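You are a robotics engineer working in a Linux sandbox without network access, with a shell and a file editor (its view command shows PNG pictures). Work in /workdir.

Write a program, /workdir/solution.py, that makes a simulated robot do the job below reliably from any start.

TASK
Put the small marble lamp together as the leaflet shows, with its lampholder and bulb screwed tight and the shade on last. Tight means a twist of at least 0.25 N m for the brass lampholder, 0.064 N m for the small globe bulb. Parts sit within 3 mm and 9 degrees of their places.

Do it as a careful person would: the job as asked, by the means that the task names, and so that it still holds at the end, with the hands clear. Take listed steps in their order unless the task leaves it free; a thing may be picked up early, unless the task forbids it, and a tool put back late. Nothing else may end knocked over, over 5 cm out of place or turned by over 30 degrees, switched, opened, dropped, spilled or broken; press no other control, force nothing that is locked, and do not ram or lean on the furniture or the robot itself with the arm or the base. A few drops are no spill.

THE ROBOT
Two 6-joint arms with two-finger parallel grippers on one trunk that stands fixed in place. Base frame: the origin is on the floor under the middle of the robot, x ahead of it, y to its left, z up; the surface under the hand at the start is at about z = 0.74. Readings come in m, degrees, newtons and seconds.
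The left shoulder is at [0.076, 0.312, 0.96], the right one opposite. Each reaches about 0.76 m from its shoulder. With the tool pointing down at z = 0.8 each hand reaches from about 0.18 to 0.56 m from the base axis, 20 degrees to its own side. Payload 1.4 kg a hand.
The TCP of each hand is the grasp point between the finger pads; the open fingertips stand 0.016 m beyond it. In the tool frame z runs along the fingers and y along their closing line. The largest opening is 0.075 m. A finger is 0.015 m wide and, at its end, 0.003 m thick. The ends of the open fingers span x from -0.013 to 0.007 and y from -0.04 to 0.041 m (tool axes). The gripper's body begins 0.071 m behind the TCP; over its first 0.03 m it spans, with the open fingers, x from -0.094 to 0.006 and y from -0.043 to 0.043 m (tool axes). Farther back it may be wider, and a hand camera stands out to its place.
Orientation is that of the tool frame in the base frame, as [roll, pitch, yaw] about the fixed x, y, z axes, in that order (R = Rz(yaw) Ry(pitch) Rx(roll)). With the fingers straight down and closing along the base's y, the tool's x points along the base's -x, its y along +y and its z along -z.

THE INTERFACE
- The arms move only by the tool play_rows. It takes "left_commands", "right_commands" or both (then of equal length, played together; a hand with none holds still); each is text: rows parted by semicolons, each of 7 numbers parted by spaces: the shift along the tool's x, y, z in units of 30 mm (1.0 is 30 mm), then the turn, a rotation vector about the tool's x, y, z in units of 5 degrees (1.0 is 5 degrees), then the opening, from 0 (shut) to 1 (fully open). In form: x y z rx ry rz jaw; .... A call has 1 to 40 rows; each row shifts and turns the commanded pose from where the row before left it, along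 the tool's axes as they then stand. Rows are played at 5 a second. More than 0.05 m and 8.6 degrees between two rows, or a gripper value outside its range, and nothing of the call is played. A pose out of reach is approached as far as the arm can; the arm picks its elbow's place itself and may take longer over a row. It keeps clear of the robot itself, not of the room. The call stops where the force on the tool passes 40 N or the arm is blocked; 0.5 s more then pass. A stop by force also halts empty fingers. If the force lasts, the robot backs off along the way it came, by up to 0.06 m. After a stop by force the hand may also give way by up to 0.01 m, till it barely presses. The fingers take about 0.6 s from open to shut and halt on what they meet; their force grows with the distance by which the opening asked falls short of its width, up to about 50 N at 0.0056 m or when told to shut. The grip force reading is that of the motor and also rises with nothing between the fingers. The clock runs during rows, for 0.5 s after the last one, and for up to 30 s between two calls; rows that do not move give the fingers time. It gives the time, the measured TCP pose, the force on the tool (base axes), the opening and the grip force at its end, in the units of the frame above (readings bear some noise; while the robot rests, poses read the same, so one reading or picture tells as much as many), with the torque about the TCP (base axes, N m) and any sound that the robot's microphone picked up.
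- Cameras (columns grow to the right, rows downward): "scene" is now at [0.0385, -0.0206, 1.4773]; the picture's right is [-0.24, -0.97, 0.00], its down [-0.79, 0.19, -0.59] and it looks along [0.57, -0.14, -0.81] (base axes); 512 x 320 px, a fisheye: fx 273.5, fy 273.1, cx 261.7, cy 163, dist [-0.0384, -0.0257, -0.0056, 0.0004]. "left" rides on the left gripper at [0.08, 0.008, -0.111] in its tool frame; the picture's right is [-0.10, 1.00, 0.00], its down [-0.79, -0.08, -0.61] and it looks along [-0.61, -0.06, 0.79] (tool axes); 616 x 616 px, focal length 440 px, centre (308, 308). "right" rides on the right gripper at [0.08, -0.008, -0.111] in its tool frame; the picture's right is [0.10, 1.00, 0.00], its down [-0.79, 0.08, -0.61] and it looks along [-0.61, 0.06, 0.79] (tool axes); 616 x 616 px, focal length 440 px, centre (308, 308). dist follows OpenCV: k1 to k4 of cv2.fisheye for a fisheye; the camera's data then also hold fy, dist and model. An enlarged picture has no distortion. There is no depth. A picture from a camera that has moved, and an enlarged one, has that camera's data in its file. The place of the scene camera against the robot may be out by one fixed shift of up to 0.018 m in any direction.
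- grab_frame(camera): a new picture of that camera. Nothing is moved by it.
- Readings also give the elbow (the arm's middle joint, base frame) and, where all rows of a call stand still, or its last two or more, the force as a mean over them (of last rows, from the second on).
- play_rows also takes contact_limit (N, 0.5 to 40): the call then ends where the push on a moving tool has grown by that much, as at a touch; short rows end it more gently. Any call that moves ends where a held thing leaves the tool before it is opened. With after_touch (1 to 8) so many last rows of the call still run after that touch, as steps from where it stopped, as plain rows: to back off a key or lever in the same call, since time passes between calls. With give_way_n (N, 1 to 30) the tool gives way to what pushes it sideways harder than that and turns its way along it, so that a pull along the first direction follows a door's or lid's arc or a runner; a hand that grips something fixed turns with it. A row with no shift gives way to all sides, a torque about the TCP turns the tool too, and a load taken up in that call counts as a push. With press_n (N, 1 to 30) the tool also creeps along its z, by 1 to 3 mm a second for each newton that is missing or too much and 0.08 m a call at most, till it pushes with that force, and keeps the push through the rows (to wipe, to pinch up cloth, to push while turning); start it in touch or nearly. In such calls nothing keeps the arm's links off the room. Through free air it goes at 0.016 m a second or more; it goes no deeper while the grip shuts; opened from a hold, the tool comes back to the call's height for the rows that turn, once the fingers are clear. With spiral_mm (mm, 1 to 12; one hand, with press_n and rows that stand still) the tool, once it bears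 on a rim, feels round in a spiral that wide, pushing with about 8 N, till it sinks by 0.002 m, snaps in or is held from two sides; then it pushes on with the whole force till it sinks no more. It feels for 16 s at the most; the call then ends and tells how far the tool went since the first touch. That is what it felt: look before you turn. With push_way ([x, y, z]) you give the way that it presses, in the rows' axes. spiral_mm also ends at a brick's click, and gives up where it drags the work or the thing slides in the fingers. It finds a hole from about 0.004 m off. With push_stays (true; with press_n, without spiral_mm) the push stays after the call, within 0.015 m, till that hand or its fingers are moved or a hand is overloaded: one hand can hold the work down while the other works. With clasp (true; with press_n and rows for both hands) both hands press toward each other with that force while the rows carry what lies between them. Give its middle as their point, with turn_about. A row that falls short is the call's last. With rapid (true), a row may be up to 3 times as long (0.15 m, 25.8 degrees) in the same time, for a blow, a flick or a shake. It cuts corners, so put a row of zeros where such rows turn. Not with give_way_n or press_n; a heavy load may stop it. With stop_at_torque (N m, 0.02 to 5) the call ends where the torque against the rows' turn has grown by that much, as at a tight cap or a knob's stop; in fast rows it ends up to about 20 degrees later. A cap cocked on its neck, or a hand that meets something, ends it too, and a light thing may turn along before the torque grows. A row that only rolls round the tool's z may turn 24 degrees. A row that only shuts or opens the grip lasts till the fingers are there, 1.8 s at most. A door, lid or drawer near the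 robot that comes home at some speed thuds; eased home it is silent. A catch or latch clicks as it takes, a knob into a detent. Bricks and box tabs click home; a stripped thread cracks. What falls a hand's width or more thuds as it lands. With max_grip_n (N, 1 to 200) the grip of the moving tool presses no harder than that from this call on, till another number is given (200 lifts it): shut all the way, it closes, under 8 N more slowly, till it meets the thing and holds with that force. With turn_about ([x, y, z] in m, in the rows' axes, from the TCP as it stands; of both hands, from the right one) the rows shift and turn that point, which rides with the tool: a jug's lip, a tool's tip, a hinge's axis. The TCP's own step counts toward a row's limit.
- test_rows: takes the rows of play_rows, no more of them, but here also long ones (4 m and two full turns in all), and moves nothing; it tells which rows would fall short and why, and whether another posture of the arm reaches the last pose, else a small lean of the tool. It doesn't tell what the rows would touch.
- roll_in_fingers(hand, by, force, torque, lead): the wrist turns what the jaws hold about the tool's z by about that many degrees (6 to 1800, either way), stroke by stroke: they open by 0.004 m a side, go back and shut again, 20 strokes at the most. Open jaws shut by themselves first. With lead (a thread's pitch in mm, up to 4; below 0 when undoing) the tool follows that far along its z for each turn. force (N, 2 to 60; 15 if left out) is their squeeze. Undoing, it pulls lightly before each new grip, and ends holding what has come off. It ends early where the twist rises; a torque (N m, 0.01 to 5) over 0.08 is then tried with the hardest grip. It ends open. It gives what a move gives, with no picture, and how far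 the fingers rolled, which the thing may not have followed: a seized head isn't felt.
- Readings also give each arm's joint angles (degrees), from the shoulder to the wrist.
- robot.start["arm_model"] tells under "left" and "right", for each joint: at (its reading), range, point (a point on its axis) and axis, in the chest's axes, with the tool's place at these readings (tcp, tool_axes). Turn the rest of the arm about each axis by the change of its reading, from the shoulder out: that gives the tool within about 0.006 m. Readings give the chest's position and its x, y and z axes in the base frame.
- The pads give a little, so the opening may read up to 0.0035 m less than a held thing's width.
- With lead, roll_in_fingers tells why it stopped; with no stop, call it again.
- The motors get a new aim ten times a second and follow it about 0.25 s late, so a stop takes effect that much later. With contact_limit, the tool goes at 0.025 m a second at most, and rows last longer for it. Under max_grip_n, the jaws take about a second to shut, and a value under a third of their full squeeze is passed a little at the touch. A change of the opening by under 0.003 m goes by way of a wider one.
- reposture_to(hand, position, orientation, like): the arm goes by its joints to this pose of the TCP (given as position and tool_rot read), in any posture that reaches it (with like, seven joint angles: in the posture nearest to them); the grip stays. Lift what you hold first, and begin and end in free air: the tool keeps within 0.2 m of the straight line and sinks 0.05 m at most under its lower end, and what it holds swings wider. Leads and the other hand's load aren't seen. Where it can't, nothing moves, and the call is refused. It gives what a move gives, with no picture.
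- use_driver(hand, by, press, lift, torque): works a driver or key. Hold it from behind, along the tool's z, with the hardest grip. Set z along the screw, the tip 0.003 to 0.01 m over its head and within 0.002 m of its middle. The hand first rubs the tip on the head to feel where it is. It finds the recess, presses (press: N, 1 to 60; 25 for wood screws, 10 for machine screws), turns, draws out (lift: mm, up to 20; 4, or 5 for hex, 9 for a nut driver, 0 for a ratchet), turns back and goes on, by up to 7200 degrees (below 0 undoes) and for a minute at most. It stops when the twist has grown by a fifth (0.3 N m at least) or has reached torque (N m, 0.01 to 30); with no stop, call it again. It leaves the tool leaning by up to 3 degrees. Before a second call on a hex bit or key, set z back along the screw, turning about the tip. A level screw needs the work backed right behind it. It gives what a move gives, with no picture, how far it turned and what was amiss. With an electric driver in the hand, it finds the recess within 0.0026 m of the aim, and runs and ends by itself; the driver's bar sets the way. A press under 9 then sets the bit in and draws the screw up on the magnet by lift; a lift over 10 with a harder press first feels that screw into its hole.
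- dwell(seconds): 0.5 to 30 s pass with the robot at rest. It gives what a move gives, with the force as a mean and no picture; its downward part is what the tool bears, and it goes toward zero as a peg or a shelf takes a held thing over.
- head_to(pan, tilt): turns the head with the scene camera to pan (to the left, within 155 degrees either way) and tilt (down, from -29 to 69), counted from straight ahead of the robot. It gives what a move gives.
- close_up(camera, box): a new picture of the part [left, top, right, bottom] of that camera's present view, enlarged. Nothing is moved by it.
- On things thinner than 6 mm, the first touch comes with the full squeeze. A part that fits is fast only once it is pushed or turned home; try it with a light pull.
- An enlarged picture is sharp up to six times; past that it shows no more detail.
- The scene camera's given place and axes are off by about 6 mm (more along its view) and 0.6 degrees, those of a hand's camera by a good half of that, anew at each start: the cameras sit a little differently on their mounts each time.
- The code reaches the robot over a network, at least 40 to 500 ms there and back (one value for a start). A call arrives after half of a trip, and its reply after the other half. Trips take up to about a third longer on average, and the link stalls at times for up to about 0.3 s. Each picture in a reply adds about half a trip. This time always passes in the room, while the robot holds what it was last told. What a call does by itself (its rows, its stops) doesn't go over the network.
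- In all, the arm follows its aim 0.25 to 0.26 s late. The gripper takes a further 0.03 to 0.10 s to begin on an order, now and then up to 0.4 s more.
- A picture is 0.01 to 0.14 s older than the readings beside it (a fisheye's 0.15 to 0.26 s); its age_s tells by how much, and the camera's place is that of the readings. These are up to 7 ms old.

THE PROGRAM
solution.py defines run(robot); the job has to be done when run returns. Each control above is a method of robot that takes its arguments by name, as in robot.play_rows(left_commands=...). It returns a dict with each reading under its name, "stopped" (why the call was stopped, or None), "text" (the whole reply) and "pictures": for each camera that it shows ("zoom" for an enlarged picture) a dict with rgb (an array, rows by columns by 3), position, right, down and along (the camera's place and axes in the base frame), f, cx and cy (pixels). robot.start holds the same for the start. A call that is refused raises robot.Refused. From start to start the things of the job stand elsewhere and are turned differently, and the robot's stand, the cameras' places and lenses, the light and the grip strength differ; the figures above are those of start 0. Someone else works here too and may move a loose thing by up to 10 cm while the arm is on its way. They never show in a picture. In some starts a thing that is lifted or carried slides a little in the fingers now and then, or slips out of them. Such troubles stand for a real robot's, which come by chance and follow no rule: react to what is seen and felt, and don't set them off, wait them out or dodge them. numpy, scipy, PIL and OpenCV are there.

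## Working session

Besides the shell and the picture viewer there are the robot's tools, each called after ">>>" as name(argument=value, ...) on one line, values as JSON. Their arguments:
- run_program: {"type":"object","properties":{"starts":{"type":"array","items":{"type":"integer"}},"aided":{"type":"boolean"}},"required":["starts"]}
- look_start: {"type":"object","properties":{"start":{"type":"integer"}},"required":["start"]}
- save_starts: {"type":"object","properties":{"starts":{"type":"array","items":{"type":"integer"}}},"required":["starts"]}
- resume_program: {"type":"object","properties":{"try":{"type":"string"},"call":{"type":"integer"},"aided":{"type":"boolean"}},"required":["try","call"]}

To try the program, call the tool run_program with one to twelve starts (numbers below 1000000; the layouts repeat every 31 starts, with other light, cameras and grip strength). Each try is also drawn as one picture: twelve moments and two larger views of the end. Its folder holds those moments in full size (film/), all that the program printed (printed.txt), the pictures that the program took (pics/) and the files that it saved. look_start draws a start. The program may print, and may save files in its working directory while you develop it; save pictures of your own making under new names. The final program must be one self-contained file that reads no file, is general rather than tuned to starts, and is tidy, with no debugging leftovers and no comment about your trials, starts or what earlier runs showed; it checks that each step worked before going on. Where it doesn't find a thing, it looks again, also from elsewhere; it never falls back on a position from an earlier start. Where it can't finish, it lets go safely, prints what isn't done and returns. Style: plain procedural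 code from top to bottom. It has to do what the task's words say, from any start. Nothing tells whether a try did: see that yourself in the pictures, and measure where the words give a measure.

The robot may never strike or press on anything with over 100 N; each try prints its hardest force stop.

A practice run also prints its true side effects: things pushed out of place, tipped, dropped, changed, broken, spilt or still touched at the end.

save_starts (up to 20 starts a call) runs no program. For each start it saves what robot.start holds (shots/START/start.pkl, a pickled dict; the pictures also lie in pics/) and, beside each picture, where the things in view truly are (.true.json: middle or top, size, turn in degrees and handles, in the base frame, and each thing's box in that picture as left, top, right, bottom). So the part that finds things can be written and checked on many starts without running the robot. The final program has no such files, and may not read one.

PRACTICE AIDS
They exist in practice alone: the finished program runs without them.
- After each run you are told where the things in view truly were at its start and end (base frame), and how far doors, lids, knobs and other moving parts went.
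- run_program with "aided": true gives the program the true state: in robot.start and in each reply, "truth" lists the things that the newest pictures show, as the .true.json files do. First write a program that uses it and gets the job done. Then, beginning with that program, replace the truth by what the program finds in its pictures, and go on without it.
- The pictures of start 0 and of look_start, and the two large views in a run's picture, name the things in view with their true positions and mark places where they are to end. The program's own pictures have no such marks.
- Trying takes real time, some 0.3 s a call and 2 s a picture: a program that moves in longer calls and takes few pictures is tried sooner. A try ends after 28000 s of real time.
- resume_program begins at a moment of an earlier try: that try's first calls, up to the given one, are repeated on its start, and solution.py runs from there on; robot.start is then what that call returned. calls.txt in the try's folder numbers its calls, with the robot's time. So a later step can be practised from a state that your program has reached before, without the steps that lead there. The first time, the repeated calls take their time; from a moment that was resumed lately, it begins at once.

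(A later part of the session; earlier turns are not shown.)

```bash
cd /workdir; cat src/60_look.py src/70_plan.py
```

```text
# ---------------------------------------------------------------- looking

STANDING = firmness([1.5, 1.5, 0.2], [FLAT, FLAT, 1.5])
THREADED = firmness([0.5, 0.5, 3], [0.2, 0.2, 1.5])


def scene_view(w, box):
    picture = w["robot"].close_up(camera="scene", box=[int(edge) for edge in box])["pictures"]["zoom"]
    view = make_view(picture, w["scene"])
    view["fingers"] = [dict(body, T=inv(view["T"]) @ body["T"]) for hand in HANDS
                       for body in arm_bodies(hand, true_pose(w[hand]), w[hand]["opening"])]
    return view


def scene_close_up(w, point, radius):
    """An enlarged view of the scene camera round a point."""
    lens = w["lens"]
    x, y, z = apply(inv(w["scene"] @ camera_pose(lens)), point)
    angle = np.arctan2(np.hypot(x, y), z)
    angle *= 1 + sum(k * angle ** (2 * n + 2) for n, k in enumerate(lens["dist"]))
    half = np.clip(lens["f"] * radius / np.linalg.norm([x, y, z]), 42, 155)
    middle = [lens["cx"], lens["cy"]] + lens["f"] * angle * unit(np.array([x, y]))
    middle = middle.clip(half, np.array(lens["rgb"].shape[1::-1]) - half)
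    return scene_view(w, [*(middle - half), *(middle + half)])


def table_view(w):
    """A sharp view of the whole table."""
    w["lens"] = w["robot"].grab_frame(camera="scene")["pictures"]["scene"]
    return mosaic([scene_view(w, [left, top, left + 136, top + 136]) for left in (72, 190, 308) for top in (56, 136)])


def level_scene(w, view):
    """Correct the scene camera so that the things found stand upright on the table."""
    ties = [(thing, None, thing["T"], firmness([50, 50, FLAT], [FLAT, FLAT, 3])) for thing in w["things"]]
    bodies = [thing for thing in w["things"] if thing["kind"] != "leaflet"]
    adjust([view], bodies, [], [(view, None, view["read"], firmness(12, 0.6))] + ties, view["T"][:3, 3], (6, 5, 4, 3, 2, 2, 1.5))
    w["scene"] = view["T"] @ inv(view["read"])


def things_of(w, kind):
    return [thing for thing in w["things"] if thing["kind"] == kind]


def missing(w, kind):
    """How many things of this kind should be on the table and aren't accounted for."""
    return (EXTRAS + ORDER[w["done"]:]).count(kind) - len(things_of(w, kind))


def find_all(w, view, colours, *kinds):
    """Find the missing things of these kinds, the surest first."""
    while any(missing(w, kind) for kind in kinds):
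        found = [find(view, colours, kind, w["lamp"]["shape"] if kind == "foot" else SHAPES[kind], w["things"])
                 for kind in kinds if missing(w, kind)]
        thing = max(found, key=lambda entry: entry["likeness"])
        if thing["likeness"] < 0.25:
            return
        w["things"].append(thing)


def find_bands(w, view, colours):
    """Bands that lie on the tray's ridges."""
    for tray in things_of(w, "tray"):
        for y in (-0.07, 0, 0.07):
            band = {"kind": "band", "shape": SHAPES["band"], "T": tray["T"] @ pose([0, y, 0.015])}
            lay_on(view, band, w["things"], [-2 * DEG, 0, 2 * DEG], 0.004)
            known = any(np.linalg.norm(middle_of(other) - middle_of(band)) < 0.02 for other in things_of(w, "band"))
            if missing(w, "band") and not known and coloured(view, band, [], colours) > 0.6:
                w["things"].append(band)


def in_place(view, thing, things, colours):
    others = [other for other in things if other is not thing and (other["kind"], thing["kind"]) != ("tray", "band")]
    share, count = support(view, thing, things)
    return coloured(view, thing, others, colours) > 0.45 and (share > 0.4 or count < 8)


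def on_lamp(w, part):
    off = np.linalg.norm(part["T"][:2, 3] - w["lamp"]["T"][:2, 3])
    return off < 0.012 and 0.01 < height_of(part) < ENTRY[w["done"]] - 0.004


def find_on_lamp(w, view, colours):
    """The part of the present step, if it has been left at some height on the lamp."""
    step, kind = w["done"], ORDER[w["done"]]
    tries = [{"kind": kind, "shape": SHAPES[kind], "T": raised(w["lamp"]["T"], height)}
             for height in np.arange(SEAT[step], ENTRY[step] - 0.004, MM)]
    part = max(tries, key=lambda thing: support(view, thing, w["things"])[0] * coloured(view, thing, [], colours))
    if support(view, part, w["things"])[0] > 0.55 and coloured(view, part, [], colours) > 0.6:
        w["things"].append(part)


def turn_by_marks(w, thing, marks_mm, turns, table):
    """Give the thing the one of these turns that lays its brass marks on brass."""
    view = scene_close_up(w, middle_of(thing), 0.1)
    brass, scores = colour_masks(view, table)["brass"].astype(np.float32), []
    for turn in turns:
        points = apply(thing["T"] @ upright([0, 0, 0], turn), np.array(marks_mm) * MM)
        seen = ~hidden(view["T"][:3, 3], points, w["things"])
        scores.append((sample(brass, project(view, points)[None])[0] - 0.2) @ seen)
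    thing["T"] = thing["T"] @ upright([0, 0, 0], turns[np.argmax(scores)])


def survey(w):
    """Keep the things that still show where they were, and find the others."""
    view, first = table_view(w), not any(w[hand]["calibrated"] for hand in HANDS)
    table = table_colour(view)
    colours = colour_masks(view, table)
    held = [w[hand]["held"] for hand in HANDS if w[hand]["held"]]
    w["things"] = held + [thing for thing in things_but(w, *held) if in_place(view, thing, w["things"], colours)]
    for kind in ("leaflet", "foot"):
        find_all(w, view, colours, kind)
    if missing(w, "foot"):
        raise RuntimeError("the lamp's foot isn't in sight")
    w["lamp"] = things_of(w, "foot")[0]
    if w["tried"] and missing(w, ORDER[w["done"]]):
        find_on_lamp(w, view, colours)
    for kind in ("shade", "tray"):
        find_all(w, view, colours, kind)
    if first:
        level_scene(w, view)
    find_bands(w, view, colours)
    for kinds in (["holder", "ring", "band"], ["taper", "flared", "bulb"], ["green"]):
        find_all(w, view, colours, *kinds)
    if first:
        level_scene(w, view)
    turn_by_marks(w, w["lamp"], DOT, np.arange(4) * 90 * DEG, table)
    for shade in things_of(w, "shade"):
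        if not any(shade is part for part in held):
            turn_by_marks(w, shade, SPOKES, np.arange(120) * DEG, table)


def mount_of(arm):
    return twisted(np.eye(4), arm["errors"][MOUNT], CAMERA)


def hand_picture(w, arm):
    return w["robot"].grab_frame(camera=arm["name"])["pictures"][arm["name"]]


def hand_view(arm, picture):
    tool = true_pose(arm)
    view = make_view(picture, tool @ mount_of(arm) @ inv(arm["read"]))
    view["fingers"] = hand_bodies(inv(view["T"]) @ tool, arm["opening"])
    return view


def learn(arm, model, twist, after):
    """Update the arm's errors from the twist that a fit gave its camera, and the covariance it left."""
    before = model @ arm["doubt"] @ model.T
    gain = arm["doubt"] @ model.T @ np.linalg.inv(before)
    arm["errors"] = arm["errors"] + gain @ twist
    arm["doubt"] = arm["doubt"] - gain @ (before - after) @ gain.T


def see_fingers(arm, picture):
    """Learn the camera's place on the hand from where the fingers show."""
    view = hand_view(arm, picture)
    view["T"], view["fingers"] = inv(true_pose(arm)) @ view["T"], []
    start, fingers = view["T"], fingers_at(np.eye(4), arm["opening"], FINGER_LINES)
    points, ways = (np.concatenate(part) for part in zip(*[outline(view, finger, []) for finger in fingers]))
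    doubt = arm["doubt"][MOUNT, MOUNT]
    shift = best_shift(view, points, ways, 12000 * np.sqrt(doubt[1, 1]))[1]
    view["T"] = start @ pose(np.r_[-shift * 0.13 / view["f"], 0])
    after = adjust([view], fingers, [], [(view, None, start, np.linalg.inv(doubt))], CAMERA, (8, 6, 4, 3, 2, 1.5))
    if min(support(view, finger, [])[0] for finger in fingers) > 0.6:
        learn(arm, np.eye(len(ERROR_SPREAD))[MOUNT], twist_between(start, view["T"], CAMERA), after)


def in_fingers(arm):
    """How a held part may lie against where it is taken to be."""
    pivot = PARTS[arm["held"]["kind"]]["pivot"]
    return firmness([3, 0.6, 3], [min(pivot, 1), pivot, min(pivot, 1)], true_pose(arm)[:3, :3])


def look(w, arm, focus, from_head=False, picture=None):
    """Fit the hand's camera, the thing in focus and any held part to new pictures.

    Returns whether they all showed as expected; only then is anything learnt.
    """
    held, about = arm["held"], true_pose(arm)[:3, 3]
    view = hand_view(arm, picture or hand_picture(w, arm))
    start, model = view["T"], error_model(arm["name"], arm["read"], arm["load"], about)
    doubt = model @ arm["doubt"] @ model.T
    near = [thing for thing in w["things"] if thing is focus or thing is held or
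            (thing["kind"] not in ("leaflet", "shade") and in_picture(view, project(view, middle_of(thing)), -60))]
    screens = [thing for thing in w["things"] if not any(thing is other for other in near)]
    views = [view] + ([scene_close_up(w, middle_of(held or focus) - UP * 0.03, 0.06 + width_of(held or focus) / 2)] if from_head else [])
    places = [v["T"] for v in views]
    swing = 3 * np.sqrt(np.trace(doubt[3:, 3:]) + np.trace(doubt[:3, :3]) / 0.2 ** 2)
    for coarse in (swing > 4 * DEG, swing <= 4 * DEG):
        copies = [dict(thing) for thing in near]
        checked = [copy for copy, thing in zip(copies, near) if thing is focus or thing is held]
        for v, T in zip(views, places):
            v["T"] = T
        ties = [(view, None, start, np.linalg.inv(doubt))] + [(v, None, v["T"], firmness(0.8, 0.15)) for v in views[1:]]
        for copy, thing in zip(copies, near):
            firm = (in_fingers(arm) if thing is held else 100 * STANDING if thing is w["lamp"] else
                    THREADED if on_lamp(w, thing) else STANDING)
            ties.append((copy, view if thing is held else None, thing["T"], firm))
        if coarse:
            swing_camera(view, [copy for copy, thing in zip(copies, near) if thing is not held], screens, np.clip(swing, 3 * DEG, 12 * DEG))
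            for copy, thing in zip(copies, near):
                if thing is held:
                    copy["T"] = view["T"] @ inv(start) @ thing["T"]
        after = adjust(views, copies, screens, ties, about, (12, 8, 6, 4, 3, 2, 1.5))
        if all(borne_out(views, copy, copies + screens) for copy in checked):
            learn(arm, model, twist_between(start, view["T"], about), after[:6, :6])
            for copy, thing in zip(copies, near):
                if thing is held or (thing is focus and thing is not w["lamp"]):
                    thing["T"] = copy["T"]
            if held:
                arm["grip"] = inv(true_pose(arm)) @ held["T"]
            return True
    return False


def borne_out(views, body, bodies):
    shares, counts = np.array([support(view, body, bodies) for view in views]).T
    return counts.sum() > 15 and shares @ counts / counts.sum() > 0.5


def calibrate(w, arm):
    """Learn the arm's errors by looking at the lamp's foot from several sides."""
    hand, foot = arm["name"], w["lamp"]["T"][:3, 3]
    bearing, seen = stance_of(hand, w["lamp"]["T"])[0], 0
    for turn, slant, back, height, jaw in ((-30, 15, 0.15, 0.19, 0.07), (5, 25, 0.14, 0.17, 0.05), (40, 25, 0.13, 0.16, 0.065),
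                                           (20, 45, 0.12, 0.14, 0.06)):
        heading = bearing - SIDE[hand] * turn * DEG
        goal = pose(foot + [-back * np.cos(heading), -back * np.sin(heading), height], tool_axes(heading, slant * DEG))
        if room(hand, [goal], hand_balls(FULL_OPENING), obstacles(w, arm))[0] > 0.025 and joint_room(hand, goal) > 6 * DEG:
            arm["jaw"] = jaw
            travel(w, arm, goal)
            picture = hand_picture(w, arm)
            see_fingers(arm, picture)
            if not look(w, arm, w["lamp"], picture=picture):
                break
            seen += 1
    if not seen:
        raise RuntimeError(f"the {hand} hand's camera doesn't show the lamp's foot")
    arm["calibrated"] = True


# ---------------------------------------------------------------- choosing grasps

SLANTS = np.arange(0, 76, 5) * DEG
NOTCH = 15 * DEG


def like_turns(kind):
    """The turns about its axis that leave the part the same."""
    return np.arange(0, 360, PARTS[kind]["alike"]) * DEG


def grasps_for(kind):
    """Tool poses in the part's frame, by like turn and by way of gripping."""
    pad, spot = (np.array(PARTS[kind][key]) * MM for key in ("pad", "spot"))
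    ways = [pose(spot * [1, side, 1] - R @ pad, R) for side in ((1, -1) if spot[1] else (1,))
            for R in (tool_axes(0, slant) for slant in SLANTS)]
    if kind == "shade":
        ways = [upright([0, 0, 0], k * NOTCH) @ way for k in range(8) for way in ways]
    return spun(ways, like_turns(kind))


def spun(poses, turns):
    return np.array([upright([0, 0, 0], turn) for turn in turns])[:, None] @ poses


def open_width(kind):
    return PARTS[kind]["width"] * MM + 0.022


def hover_height(kind):
    """How far above its grasp the hand stops to look."""
    return (PARTS[kind]["height"] - PARTS[kind]["spot"][2] + 30) * MM


def strain(arm, kind, tools, heights, bodies):
    """How awkward it is for the arm to go through these heights above each tool pose; infinite if it can't."""
    hand, balls = arm["name"], np.unique(np.r_[hand_balls(open_width(kind)), hand_balls(PARTS[kind]["width"] * MM)], axis=0)
    poses = (np.array([pose(UP * height) for height in heights])[:, None, None] @ tools).reshape(-1, 4, 4)
    joints, bulky = joint_room(hand, poses), balls[:, 3] > 0.009
    cost, able = np.full(len(poses), np.inf), joints > 3 * DEG
    if able.any():
        gap, fingers = (room(hand, poses[able], some, bodies) for some in (balls[bulky], balls[~bulky]))
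        cost[able] = np.where((gap > 4 * MM) & (fingers > 1 * MM),
                              3 * (1 - gap / 0.025).clip(0) ** 2 + 6 * (1 - joints[able] / (15 * DEG)).clip(0) ** 2, np.inf)
    return cost.reshape(len(heights), *tools.shape[:2]).max(0)


def picking_cost(w, arm, part, tools):
    bodies = things_but(w, part, w["lamp"] if on_lamp(w, part) else None)
    return strain(arm, part["kind"], tools, np.linspace(0, hover_height(part["kind"]), 3), bodies)


def drop_of(step, grasps):
    """How far above its seat the part must be let go, for the rod not to meet the palm."""
    tip = ((ROD_TOP - SEAT[step]) * UP - grasps[..., :3, 3]) * grasps[..., :3, 2]
    return ((tip.sum(-1) + 0.056) / grasps[..., 2, 2]).clip(0)


def placing_cost(w, arm, part, grasps):
    kind, step = part["kind"], w["done"]
    seat, bodies = raised(w["lamp"]["T"], SEAT[step]), things_but(w, part, w["lamp"])
    tools = seat @ grasps
    cost = strain(arm, kind, tools, np.linspace(0, ENTRY[step] - SEAT[step] + 0.025, 4), bodies)
    if kind in THREADS:
        cost += strain(arm, kind, seat @ upright([0, 0, 0], -2 * NOTCH) @ grasps, [0], bodies)
    drop, slant = drop_of(step, grasps) / MM, np.arccos(-tools[..., 2, 2].clip(-1, 1)) / DEG
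    hidden_from_head = tools[..., 1, 1] ** 2
    return np.where(drop > 15, np.inf, cost + drop / 8 + ((slant - 40) / 35) ** 2 + 1.5 * hidden_from_head)


def best_grasp(w, part, T):
    """The cheapest way to take the part from this pose: cost, arm and grasp.

    A grasp with which the part can't go on the lamp costs more, as it must be put down and taken anew.
    """
    grasps, choices = grasps_for(part["kind"]), []
    for arm in (w[hand] for hand in HANDS):
        onward = np.minimum(placing_cost(w, arm, part, grasps).min(0), RELAY_COST + 8 * (grasps[0, :, 2, 2] + 0.85) ** 2)
        tools = T @ grasps
        cost = picking_cost(w, arm, part, tools) + onward
        for hand, tool in w["tried"]:
            cost += 1.5 * (hand == arm["name"]) * (np.abs(tools - tool).max((2, 3)) < 0.2)
        choices.append((cost.min(), arm, grasps[np.unravel_index(cost.argmin(), cost.shape)]))
    return min(choices, key=lambda entry: entry[0])


def best_yaw(w, arm):
    """How to turn the held part on the lamp; None if the arm can't put it there as it is held."""
    turns = like_turns(arm["held"]["kind"])
    cost = placing_cost(w, arm, arm["held"], spun([inv(arm["grip"])], turns))[:, 0]
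    return turns[cost.argmin()] if cost.min() < RELAY_COST else None


def best_spot(w, arm):
    """A free place on the table for the held part, from which it is easy to take on."""
    part = arm["held"]
    places = table_grid(0.04)[3:11, 7:-6].reshape(-1, 3)
    gaps = clearance(places[:, None] + UP * [[0.01], [0.06]], np.full(2, 0.75 * width_of(part)), things_but(w, part))
    spots = np.array([[upright(place, yaw) for yaw in np.arange(24) * NOTCH] for place in places])
    cost = picking_cost(w, arm, part, spots @ inv(arm["grip"])) + np.where(gaps > 0.015, 2 - 40 * gaps, np.inf)[:, None]
    able = np.random.default_rng(0).permutation(np.argwhere(cost < cost.min() + 1.5))[:30]
    if not len(able):
        raise RuntimeError(f"there is no free place for the {part['kind']}")
    return min(((cost[i, j] + best_grasp(w, part, spots[i, j])[0] + abs(places[i, 1]), spots[i, j]) for i, j in able),
               key=lambda entry: entry[0])[1]


def best_stroke(w, arm, yaw):
    """The first and the last yaw of a clockwise stroke that takes in the held part's present one."""
    part, yaws = arm["held"], yaw + np.arange(6, -7, -1) * NOTCH
    tools = raised(w["lamp"]["T"], SEAT[w["done"]]) @ spun([inv(arm["grip"])], yaws)
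    cost = strain(arm, part["kind"], tools, [0, 0.01], things_but(w, part, w["lamp"]))[:, 0].clip(0, 9)
    _, first, last = min((cost[a:b + 1].max() + 0.6 * (a - b) - 0.01 * a, yaws[a], yaws[b])
                         for a in range(7) for b in range(max(a + 2, 6), a + 7))
    return first, last
```

```bash
cd /workdir; cat src/90_debug.py; cat tools/build.sh tools/lg.sh tools/ed.py tools/mont.py
```

```text
# ================================================================ practice only
import pickle, time, traceback, os, base64, zlib
np.set_printoptions(precision=4, suppress=True, linewidth=220)
DBG = {"n": 0, "calls": 0, "log": open("log.txt", "w"), "truth": {}, "w": None}
U6 = np.repeat([MM, DEG], 3)
KIND = {'tall marble taper': 'taper', 'brass band': 'band', 'green marble block': 'green', 'flared marble block': 'flared', 'small linen lampshade': 'shade', 'brass lampholder': 'holder', 'small globe bulb': 'bulb', 'marble lamp foot': 'foot'}
def log(*a):
    print(f"[{DBG['calls']}]", *a, file=DBG["log"], flush=True)
def fmt(T):
    return f"{(T[:3,3]/MM).round(1)} yaw {yaw_of(T)/DEG:.1f} lean {lean_of(T)/DEG:.1f}"
def dbg_draw(view, bodies, screens=[]):
    im = np.ascontiguousarray(view['rgb'][..., ::-1]).astype(np.uint8)
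    for b in bodies:
        p, _ = outline(view, b, bodies + screens, 5)
        for u, v in project(view, p): cv2.circle(im, (int(round(u * 16)), int(round(v * 16))), 12, (0, 0, 255), -1, cv2.LINE_AA, 4)
    return im
def dbg_save(name, ims):
    h = max(i.shape[0] for i in ims)
    cv2.imwrite(f"o{DBG['calls']:04d}_{name}.jpg", np.hstack([np.pad(i, ((0, h - i.shape[0]), (0, 0), (0, 0))) for i in ims]), [1, 88])
class Spy:
    def __init__(s, r): s.r = r; s.start = r.start; s.Refused = r.Refused
    def __getattr__(s, name):
        def f(**k):
            r = getattr(s.r, name)(**k); DBG["calls"] += 1; DBG["reply"] = r
            if r.get("truth") and r.get("pictures"): DBG["truth"] = r["truth"] + (DBG["truth"] if DBG.get("tcall") == DBG["calls"] - 1 else []); DBG["tcall"] = DBG["calls"]
            for t in r.get("truth") or [] if r.get("pictures") else []:
                old = DBG.setdefault("places", {}).setdefault(t["name"], [])
                if t["foot_top_z"][0] < 0.758 and not any(np.linalg.norm(np.array(t["centre"]) - c) < 0.004 for c in old):
                    if DBG["calls"] > 10 and old: log("   ** MOVED", t["name"], t["centre"], t["yaw"], t["tilt"])
                    old.append(np.array(t["centre"]))
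            if name not in ("grab_frame", "close_up", "test_rows"):
                DBG["move"] = r
                ex = ' | '.join(l for l in r['text'].split('\n') if not l.startswith(('left_', 'right_', 'time', 'chest', 'head', 'truth')) and 'joints allow' not in l)
                if ex or r["stopped"]: log("   !!", name, r["stopped"], ex[:400])
            return r
        return f
def hook(name):
    def deco(g):
        f = globals().get(name)
        if f: globals()[name] = lambda *a, **k: g(f, *a, **k)
    return deco
def truth_of(thing):
    ts = [t for t in DBG["truth"] if KIND.get(t["name"]) == thing["kind"]]
    if not ts: return ""
    t = min(ts, key=lambda t: np.linalg.norm(t["centre"] - middle_of(thing)))
    return f" TRUE {t['centre']} yaw {t['yaw']} tilt {t['tilt']} z {t['foot_top_z']} diff {((middle_of(thing) - t['centre']) / MM).round(1)}"
@hook("play")
def _(f, w, arm, commands, **k):
    out = f(w, arm, commands, **k); r = DBG["move"]; h = arm["name"]
    if arm["held"]: DBG.setdefault("twists", []).append(arm["twist"])
    log(f"     {h[0]} t{r['time']:.0f} n{len(commands)} true {(true_pose(arm)[:3,3]/MM).round(1)} yaw {yaw_of(true_pose(arm))/DEG:.1f} lag {(twist_between(arm['aim'], arm['read'], arm['read'][:3,3])/U6).round(1)} F {felt(arm)[:3].round(1)} T {felt(arm)[3:].round(2)} Tz {r[h+'_torque'][2]} o {arm['opening']/MM:.1f} g {r[h+'_finger_force']}", k or "")
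    return out
@hook("survey")
def _(f, w, *a, **k):
    t = time.process_time(); out = f(w, *a, **k)
    dbg_save("survey", [dbg_draw(DBG["table view"], w["things"])])
    log(f"survey cpu {time.process_time()-t:.1f}", (twist_between(np.eye(4), w["scene"], camera_pose(w["lens"])[:3, 3]) / U6).round(1))
    for th in w["things"]: log("  ", th["kind"], fmt(th["T"]), f"{th.get('likeness', 0):.2f}", truth_of(th))
    return out
@hook("route")
def _(f, w, arm, goal):
    t = time.process_time()
    try: return f(w, arm, goal)
    except RuntimeError: checkpoint(dict(w, goal=goal), "noway_" + arm["name"]); raise
    finally: DBG["route cpu"] = DBG.get("route cpu", 0) + time.process_time() - t
@hook("table_view")
def _(f, *a, **k):
    DBG["table view"] = f(*a, **k); return DBG["table view"]
@hook("adjust")
def _(f, views, bodies, screens, *a, **k):
    out = f(views, bodies, screens, *a, **k); DBG["fit"] = views, bodies, screens; return out
@hook("see_fingers")
def _(f, arm, picture):
    out = f(arm, picture); (v,), b, _s = DBG["fit"]
    dbg_save("fingers", [dbg_draw(v, b)]); log("fingers", [round(support(v, x, [])[0], 2) for x in b], (arm["errors"][MOUNT] / U6).round(1))
    return out
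@hook("look")
def _(f, w, arm, focus, *a, **k):
    T0 = true_pose(arm); g0 = arm.get("grip"); F0 = focus["T"]; t = time.process_time(); ok = f(w, arm, focus, *a, **k); t = time.process_time() - t
    views, copies, screens = DBG["fit"]
    dbg_save("look", [dbg_draw(v, copies, screens) for v in views])
    kinds = (focus["kind"], arm["held"] and arm["held"]["kind"])
    log("look", arm["name"], focus["kind"], ok, f"cpu {t:.1f}", [(c["kind"], *[f"{s:.2f}/{n}" for s, n in (support(v, c, copies + screens) for v in views)]) for c in copies if c["kind"] in kinds],
        "tool", (twist_between(T0, true_pose(arm), T0[:3, 3]) / U6).round(1), "focus", (twist_between(F0, focus["T"], F0[:3, 3]) / U6).round(1)[[0, 1, 2, 5]], truth_of(focus))
    if arm["held"]: log("    held", fmt(arm["held"]["T"]), "in hand", (twist_between(g0, arm["grip"], np.zeros(3)) / U6).round(1), "to lamp", (apply(inv(w["lamp"]["T"]), arm["held"]["T"][:3, 3]) / MM).round(1), truth_of(arm["held"]))
    return ok
@hook("fit_part")
def _(f, w):
    checkpoint(w, w["done"]); log("==== step", w["done"], ORDER[w["done"]])
    return f(w)
@hook("assemble")
def _(f, w):
    try:
        if DBG.pop("resumed", 0):
            while w["done"] < len(ORDER): fit_part(w)
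        else: f(w)
    except RuntimeError as e:
        log("TROUBLE", e, [fr.name for fr in traceback.extract_tb(e.__traceback__) if fr.name not in ("_", "<lambda>")]); checkpoint(w, "trouble"); raise
@hook("screw_in")
def _(f, w, arm, yaw):
    DBG["twists"] = []
    try: return f(w, arm, yaw)
    finally: log("screwed", len(DBG["twists"]), "median", np.median(DBG["twists"] or [0]), "last", DBG["twists"][-8:])
@hook("new_world")
def _(f, robot):
    if "STATE" in globals():
        w, DBG["calls"] = pickle.loads(zlib.decompress(base64.b64decode(STATE))); w["robot"] = robot; DBG["resumed"] = "trouble" not in STATE_NAME
        w.setdefault("tried", [])
        for h in HANDS: w[h].setdefault("stopped", False); w[h].setdefault("calibrated", True)
    else: w = f(robot)
    DBG["w"] = w
    return w
def checkpoint(w, name):
    pickle.dump(({k: v for k, v in w.items() if k not in ("robot", "last look")}, DBG["calls"]), open(f"state_{DBG['calls']}_{name}.pkl", "wb"))
@hook("run")
def _(f, robot):
    t = time.time()
    try: f(Spy(robot))
    except Exception:
        log(traceback.format_exc()); print(traceback.format_exc()[-900:])
    log(f"real {time.time() - t:.0f} cpu {time.process_time():.0f} routes {DBG.get('route cpu', 0):.0f}")
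#!/bin/bash
# build.sh [final | state.pkl] [extra.py]
cd /workdir
cat src/[1-8]*.py > solution.py
[ "$1" = final ] && exit
cat src/90_debug.py >> solution.py
for a in "$@"; do case $a in
*.pkl) python3 -c "import base64,zlib,sys;print('STATE=',repr(base64.b64encode(zlib.compress(open('$a','rb').read())).decode()))" >> solution.py; echo "STATE_NAME='$a'" >> solution.py;;
*.py) cat $a >> solution.py;;
esac; done
python3 -c "exec(open('solution.py').read().replace('open(\"log.txt\", \"w\")','None'))"
#!/bin/bash
# lg.sh RUN [from to [moves]]
f=$(ls -d /workdir/runs/$1* | head -1)/log.txt
awk -v a=${2:-0} -v b=${3:-99999} -v m=${4:-0} '{n=$1; gsub(/[\[\]]/,"",n); if ($1 ~ /^\[[0-9]+\]$/) c=n+0; if (c>=a && c<=b && (m || $2 !~ /^[lr]$/)) print}' $f | sed -E 's/ +/ /g; s/\[ /[/g; s/ \]/]/g; s/focus \[0\. 0\. 0\. 0\.\].*//; s/cpu [0-9.]+ //; s/TRUE \[[^]]*\]/TRUE/; s/[(),'"'"']//g'
def sub(f,*pairs):
    f='/workdir/src/'+f;s=open(f).read()
    for a,b in zip(pairs[::2],pairs[1::2]):
        assert s.count(a)==1,(f,s.count(a),a)
        s=s.replace(a,b)
    open(f,'w').write(s)
def func(f,name,new):
    import re
    f='/workdir/src/'+f;s=open(f).read()
    m=re.search(r'^def '+name+r'\(.*?(?=^\S|\Z)',s,re.S|re.M) if 0 else re.search(r'^def '+name+r'\(.*\n(?:(?:[ \t].*)?\n)*',s,re.M)
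    assert m,name
    s=s[:m.start()]+(new.strip('\n')+'\n\n\n' if new else '')+s[m.end():]
    open(f,'w').write(s.rstrip('\n')+'\n')
import sys, cv2, numpy as np
def mont(files, out, cols=2, size=None, label=True):
    ims=[]
    for f in files:
        im=cv2.imread(f) if isinstance(f,str) else f
        if size: 
            s=size/max(im.shape[:2]); im=cv2.resize(im,None,fx=s,fy=s,interpolation=cv2.INTER_AREA if s<1 else cv2.INTER_CUBIC)
        im=im.copy()
        if label and isinstance(f,str): cv2.putText(im,'/'.join(f.split('/')[-3::2]),(3,12),0,0.4,(0,255,255),1)
        ims.append(im)
    h=max(i.shape[0] for i in ims); w=max(i.shape[1] for i in ims)
    rows=(len(ims)+cols-1)//cols
    M=np.zeros((rows*h,cols*w,3),np.uint8)
    for k,i in enumerate(ims):
        M[(k//cols)*h:(k//cols)*h+i.shape[0],(k%cols)*w:(k%cols)*w+i.shape[1]]=i
    cv2.imwrite(out,M)
if __name__=='__main__':
    mont(sys.argv[4:],sys.argv[1],int(sys.argv[2]),int(sys.argv[3]) or None)
```

```bash
cd /workdir; ls runs/030_start4 | grep -v '^o' | head -40; for s in 4 9; do echo == $s; tools/lg.sh 030_start$s | grep -E "====|TROUBLE|MOVED|screwed|!!|real" | cut -c1-250; done; ls runs/030_start4/film
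```

```text
calls.txt
film
film.png
log.txt
pics
printed.txt
solution.py
state_121_2.pkl
state_161_3.pkl
state_198_4.pkl
state_234_5.pkl
state_279_6.pkl
state_30_0.pkl
state_319_7.pkl
state_404_trouble.pkl
state_416_7.pkl
state_537_8.pkl
state_679_9.pkl
state_718_trouble.pkl
state_728_9.pkl
state_746_trouble.pkl
state_757_9.pkl
state_774_trouble.pkl
state_785_9.pkl
state_79_1.pkl
state_801_trouble.pkl
state_812_9.pkl
state_826_trouble.pkl
state_836_9.pkl
state_853_trouble.pkl
== 4
[30] ==== step 0 taper
[79] ==== step 1 band
[121] ==== step 2 green
[161] ==== step 3 band
[198] ==== step 4 green
[234] ==== step 5 band
[279] ==== step 6 flared
[319] ==== step 7 holder
[404] screwed 36 median 0.08 last [0.08 0.01 0.08 0.06 0.04 0.07 -0.03 0.09]
[404] TROUBLE the holder isnt between the fingers [assemble fit_part screw_in grip_anew close_on check_hold]
[416] ==== step 7 holder
[533] screwed 70 median 0.08 last [0.3 0.21 0.24 0.26 0.26 0.37 0.55 0.48]
[537] ==== step 8 bulb
[675] screwed 73 median 0.05 last [0.06 0.08 0.05 -0.01 0.08 0.11 0.28 0.33]
[679] ==== step 9 shade
[718] TROUBLE the shade doesnt sit right [assemble fit_part]
[728] ==== step 9 shade
[746] TROUBLE the shade doesnt sit right [assemble fit_part]
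[757] ==== step 9 shade
[774] TROUBLE the shade doesnt sit right [assemble fit_part]
[785] ==== step 9 shade
[801] TROUBLE the shade doesnt sit right [assemble fit_part]
[812] ==== step 9 shade
[826] TROUBLE the shade doesnt sit right [assemble fit_part]
[836] ==== step 9 shade
[853] TROUBLE the shade doesnt sit right [assemble fit_part]
[854] real 1855 routes 3
== 9
[29] ==== step 0 taper
[80] ==== step 1 band
[119] ==== step 2 green
[158] ==== step 3 band
[160] TROUBLE the band isnt where it should be [assemble fit_part take check_look]
[170] ==== step 3 band
[218] ==== step 4 green
[256] ==== step 5 band
[293] ==== step 6 flared
[333] ==== step 7 holder
[507] screwed 104 median 0.07 last [0.09 0.12 0.32 0.15 -0.1 0.3 0.41 0.42]
[511] ==== step 8 bulb
[655] screwed 75 median 0.05 last [0.04 0.02 0.07 0.06 0.19 0.11 0.28 0.25]
[659] ==== step 9 shade
[699] TROUBLE the shade doesnt sit right [assemble fit_part]
[709] ==== step 9 shade
[726] TROUBLE the shade doesnt sit right [assemble fit_part]
[736] ==== step 9 shade
[753] TROUBLE the shade doesnt sit right [assemble fit_part]
[763] ==== step 9 shade
[782] TROUBLE the shade doesnt sit right [assemble fit_part]
[792] ==== step 9 shade
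[806] TROUBLE the shade doesnt sit right [assemble fit_part]
[816] ==== step 9 shade
[834] TROUBLE the shade doesnt sit right [assemble fit_part]
[835] real 1864 routes 3
00_0s.png
01_39s.png
02_92s.png
03_134s.png
04_190s.png
05_297s.png
06_406s.png
07_612s.png
08_715s.png
09_838s.png
10_957s.png
11_1050s.png
```

```bash
cd /workdir; tools/lg.sh 030_start4 385 420 1 | cut -c1-200; tools/lg.sh 030_start9 158 172 | cut -c1-220
```

```text
[385] r t459 n14 true [356.6 -89. 960.8] yaw 90.0 lag [-0.4 0.5 0.2 0. -0.2 -0.3] F [-0.4 0.8 -0.3] T [-0.05 -0.12 -0.17] Tz -0.04 o 60.1 g 0.0 
[386] r t461 n2 true [357.3 -89. 961.1] yaw 90.3 lag [0.3 0.5 0.5 -0.1 -0.4 -0.] F [-0.2 0.5 -0.1] T [-0.08 -0.08 -0.06] Tz -0.04 o 41.9 g 31.5 {max_grip_n: 35}
[387] r t462 n1 true [356. -88.4 961.2] yaw 76.2 lag [0.3 0.9 0.6 0.1 -0.3 0.9] F [0.2 -0.5 0.2] T [0. 0.05 0.24] Tz 0.03 o 41.9 g 31.3 
[388] r t463 n1 true [354.9 -87.4 961.2] yaw 61.3 lag [0.6 1.4 0.6 -0.2 -0.2 1.] F [0.3 -0.3 0.2] T [-0.06 0.09 0.24] Tz 0.11 o 41.9 g 30.9 
[389] r t464 n1 true [354. -87. 961.4] yaw 45.9 lag [0.7 0.9 0.9 0.1 -0.4 0.6] F [0.3 -0.2 0.] T [0.04 0.01 0.14] Tz 0.06 o 41.9 g 31.4 
[390] r t465 n1 true [353.9 -86.2 961.5] yaw 30.7 lag [1.4 0.6 1. -0. -0.3 0.4] F [0.5 -0.2 0.] T [0.02 0.03 0.12] Tz 0.12 o 41.9 g 30.9 
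[391] r t466 n1 true [353.4 -85.6 961.4] yaw 15.7 lag [1.5 -0. 1. 0.2 -0.6 0.4] F [0.8 -0.4 -0.3] T [0.1 -0.04 0.18] Tz 0.08 o 41.9 g 30.9 
[392] r t467 n1 true [353.3 -84.8 961.2] yaw 0.9 lag [1.7 -0.6 0.8 -0. -0.4 0.6] F [1.2 -0.7 -0.4] T [0.12 0.01 0.29] Tz 0.01 o 41.9 g 31.0 
[393] r t468 n2 true [353.4 -85.6 960.6] yaw 0.3 lag [0.2 -0.7 -0.3 0. -0.1 0.] F [0.5 -0.4 -0.3] T [0.08 -0. 0.1] Tz -0.02 o 59.7 g 0.1 
[394] r t471 n14 true [356.4 -89.6 960.7] yaw 90.1 lag [-0.6 -0.1 0.3 -0.1 -0.2 -0.2] F [-0.4 0.4 -0.1] T [-0.02 -0.11 -0.13] Tz -0.01 o 59.7 g 0.0 
[395] r t473 n2 true [357.3 -89. 960.8] yaw 90.2 lag [0.3 0.5 0.4 -0.2 -0.1 -0.] F [-0.1 0.4 0.1] T [-0.08 -0.01 -0.03] Tz -0.02 o 41.6 g 31.4 {max_grip_n: 35}
[396] r t474 n1 true [355.7 -87.8 961.] yaw 76.4 lag [0. 1.5 0.6 0.3 0. 1.1] F [0.3 -0.6 0.3] T [0.03 0.13 0.29] Tz 0.08 o 41.6 g 30.7 
[397] r t475 n1 true [354.9 -87.7 960.6] yaw 60.9 lag [0.6 1. 0.3 0.2 0. 0.6] F [0.4 -0.2 0.] T [0.04 0.1 0.16] Tz 0.06 o 41.6 g 31.5 
[398] r t476 n1 true [354.3 -87. 961.2] yaw 45.5 lag [1. 0.9 1. 0.1 -0.1 0.2] F [0.2 -0.1 0.2] T [-0. 0.06 0.07] Tz 0.04 o 41.5 g 30.9 
[399] r t477 n1 true [353.4 -86.3 960.7] yaw 30.2 lag [0.9 0.5 0.5 0.2 -0.3 -0.1] F [0.2 0.2 -0.2] T [0.01 -0.04 -0.03] Tz 0.07 o 41.5 g 31.0 
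[400] r t478 n1 true [353.9 -86.5 960.7] yaw 15.5 lag [2. -1. 0.6 0.3 -0.5 0.2] F [1.2 -0.8 -0.5] T [0.19 0.04 0.21] Tz -0.03 o 41.5 g 30.9 
[401] r t479 n1 true [353.1 -84.5 960.6] yaw 0.7 lag [1.4 -0.3 0.5 0.1 -0.4 0.4] F [1.1 -0.6 -0.5] T [0.14 -0.01 0.24] Tz 0.09 o 41.5 g 30.7 
[402] r t480 n2 true [353.1 -84.5 959.9] yaw 0.3 lag [0.2 0.1 -0.5 -0. 0.1 -0.] F [0.2 0.1 -0.2] T [-0.01 0.01 0.] Tz 0.02 o 59.7 g 0.1 
[403] r t483 n14 true [355.9 -89.1 959.3] yaw 89.9 lag [-1.1 0.4 -0.7 0.1 -0.2 -0.4] F [-0.5 1.1 -0.8] T [0.03 -0.17 -0.27] Tz -0.03 o 59.7 g 0.1 
[404] r t485 n2 true [356.9 -88.6 959.5] yaw 90.4 lag [-0.1 0.9 -0.6 -0.1 -0.2 0.1] F [-0.1 0.7 -0.5] T [-0.05 -0.05 -0.05] Tz 0.09 o 54.4 g 32.5 {max_grip_n: 35}
[404] screwed 36 median 0.08 last [0.08 0.01 0.08 0.06 0.04 0.07 -0.03 0.09]
[404] TROUBLE the holder isnt between the fingers [assemble fit_part screw_in grip_anew close_on check_hold]
[405] r t486 n2 true [356.6 -88.2 959.6] yaw 90.4 lag [-0.3 0.4 0.1 -0.1 -0.2 0.1] F [-0.2 0.3 -0.1] T [-0.04 -0.06 -0.03] Tz 0.02 o 75.2 g 0.0 
[406] r t487 n3 true [356.9 -89.7 990.5] yaw 90.4 lag [0. -1.1 -3.7 -0.4 0.3 0.1] F [0.5 -0.1 -1.3] T [0.09 0.04 0.08] Tz -0.04 o 75.2 g 0.0 
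[407] r t495 n33 true [168.4 -559.6 981.2] yaw -50.2 lag [-1.7 0.4 1.2 0.1 -0. -0.2] F [-1.3 -0.1 0.9] T [0.1 -0.19 0.07] Tz -0.05 o 75.2 g 0.1 
[416] survey [2.1 0.8 -12.5 0.2 0.2 0.]
[416] foot [357. -84.2 740.] yaw 0.3 lean 0.0 0.52 
[416] shade [439.9 -286.7 740.] yaw 60.0 lean 0.0 0.55 TRUE yaw -32.0 tilt 0 z [0.74 0.83] diff [5.9 -5.7 0.]
[416] tray [441.8 192.7 740.] yaw 0.5 lean 0.0 0.40 
[416] holder [358.6 -84.4 921.1] yaw -74.3 lean 0.4 0.77 TRUE yaw -79.0 tilt 0 z [0.92 0.958] diff [3.5 -4.4 1.1]
[416] ring [304.5 -446.8 740.] yaw -0.0 lean 0.0 0.66 
[416] bulb [536. -461.1 740.] yaw -0.1 lean 0.0 0.46 TRUE yaw -118.0 tilt 0 z [0.74 0.804] diff [6. -6.1 -0.]
[416] leaflet [675.4 16.9 740.] yaw 3.1 lean 0.0 0.75 
[416] ==== step 7 holder
[417] r t505 n37 true [355. -83.7 1003.8] yaw -29.3 lag [0.7 -1.6 -1.4 -0.2 0.5 0.1] F [1.1 -0.8 -0.8] T [0.13 0.14 0.14] Tz -0.02 o 64.2 g 0.2 
[418] look right holder True [holder 0.93/265] tool [1. 0.9 0.1 -0.1 -0.3 -0.] focus [-0.2 -0.1 1.1 -0.2] TRUE yaw -79.0 tilt 0 z [0.92 0.958] diff [3.3 -4.5 2.2]
[419] r t506 n1 true [353. -81.3 992.1] yaw -29.3 lag [-0.3 -0.6 -0.5 -0.3 0.3 0.3] F [0.3 -0.3 -0.3] T [0.04 0.03 0.12] Tz 0.03 o 64.2 g 0.0 
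[420] r t507 n1 true [354. -82.8 982.2] yaw -29.5 lag [0. -1.5 1.6 -0.2 0.2 0.2] F [0.3 -0.6 0.5] T [0.07 0.09 0.11] Tz 0.01 o 64.2 g 0.1 
[158] look left green True [green 0.93/15 0.83/86] tool [0.3 0.1 -0.2 0. -0.1 0.1] focus [0.6 0.2 0.2 0.2] TRUE yaw 90.0 tilt 0 z [0.829 0.843] diff [-10. -2.8 0.2]
[158] ==== step 3 band
[160] look left band False [band 0.49/111 band 0.56/125] tool [0. 0. 0. 0. 0. 0.] focus [-0. 0. 0. 0.] TRUE yaw -90.0 tilt 0 z [0.755 0.76] diff [-10. -2.1 0.5]
[160] TROUBLE the band isnt where it should be [assemble fit_part take check_look]
[170] survey [1. 1.1 11.1 -0.1 -0. 0.]
[170] foot [444.5 -32.9 740.] yaw -0.0 lean 0.0 0.50 
[170] shade [580.3 -359.5 740.] yaw 60.7 lean 0.0 0.70 TRUE yaw -151.0 tilt 0 z [0.74 0.83] diff [-7.7 -5.5 0.]
[170] tray [530.4 243.2 740.] yaw 0.2 lean 0.0 0.47 
[170] band [530. 172.9 755.] yaw 0.4 lean 0.0 0.00 TRUE yaw -90.0 tilt 0 z [0.755 0.76] diff [-10. -2.1 0.5]
[170] band [529.8 242.8 755.] yaw 1.4 lean 0.0 0.00 TRUE yaw -90.0 tilt 0 z [0.755 0.76] diff [-10.2 -2.2 0.5]
[170] holder [308.9 -77.1 740.] yaw 0.0 lean 0.0 0.82 TRUE yaw -84.0 tilt 0 z [0.74 0.778] diff [-10.1 -3.1 0.]
[170] ring [390.3 -395.1 740.] yaw -0.2 lean 0.0 0.63 
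[170] bulb [333.3 -294.6 740.] yaw -0.2 lean 0.0 0.62 TRUE yaw -163.0 tilt 0 z [0.74 0.804] diff [-9.7 -4.6 -0.]
[170] flared [331.7 31.3 740.] yaw 5.6 lean 0.0 0.59 TRUE yaw 6.0 tilt 0 z [0.74 0.79] diff [-10.3 -2.7 0.]
[170] green [444.2 263.4 740.] yaw 16.6 lean 0.0 0.61 TRUE yaw -163.0 tilt 0 z [0.74 0.754] diff [-10.8 -2.6 0.]
[170] leaflet [757.8 32.8 740.] yaw -7.7 lean 0.0 0.80 
[170] ==== step 3 band
[172] look left band True [band 0.75/116 band 0.76/145] tool [0.3 -0. 0. 0.1 0.1 0.1] focus [0.1 -0.1 -0. -0.] TRUE yaw -90.0 tilt 0 z [0.755 0.76] diff [-9.9 -2.2 0.5]
```

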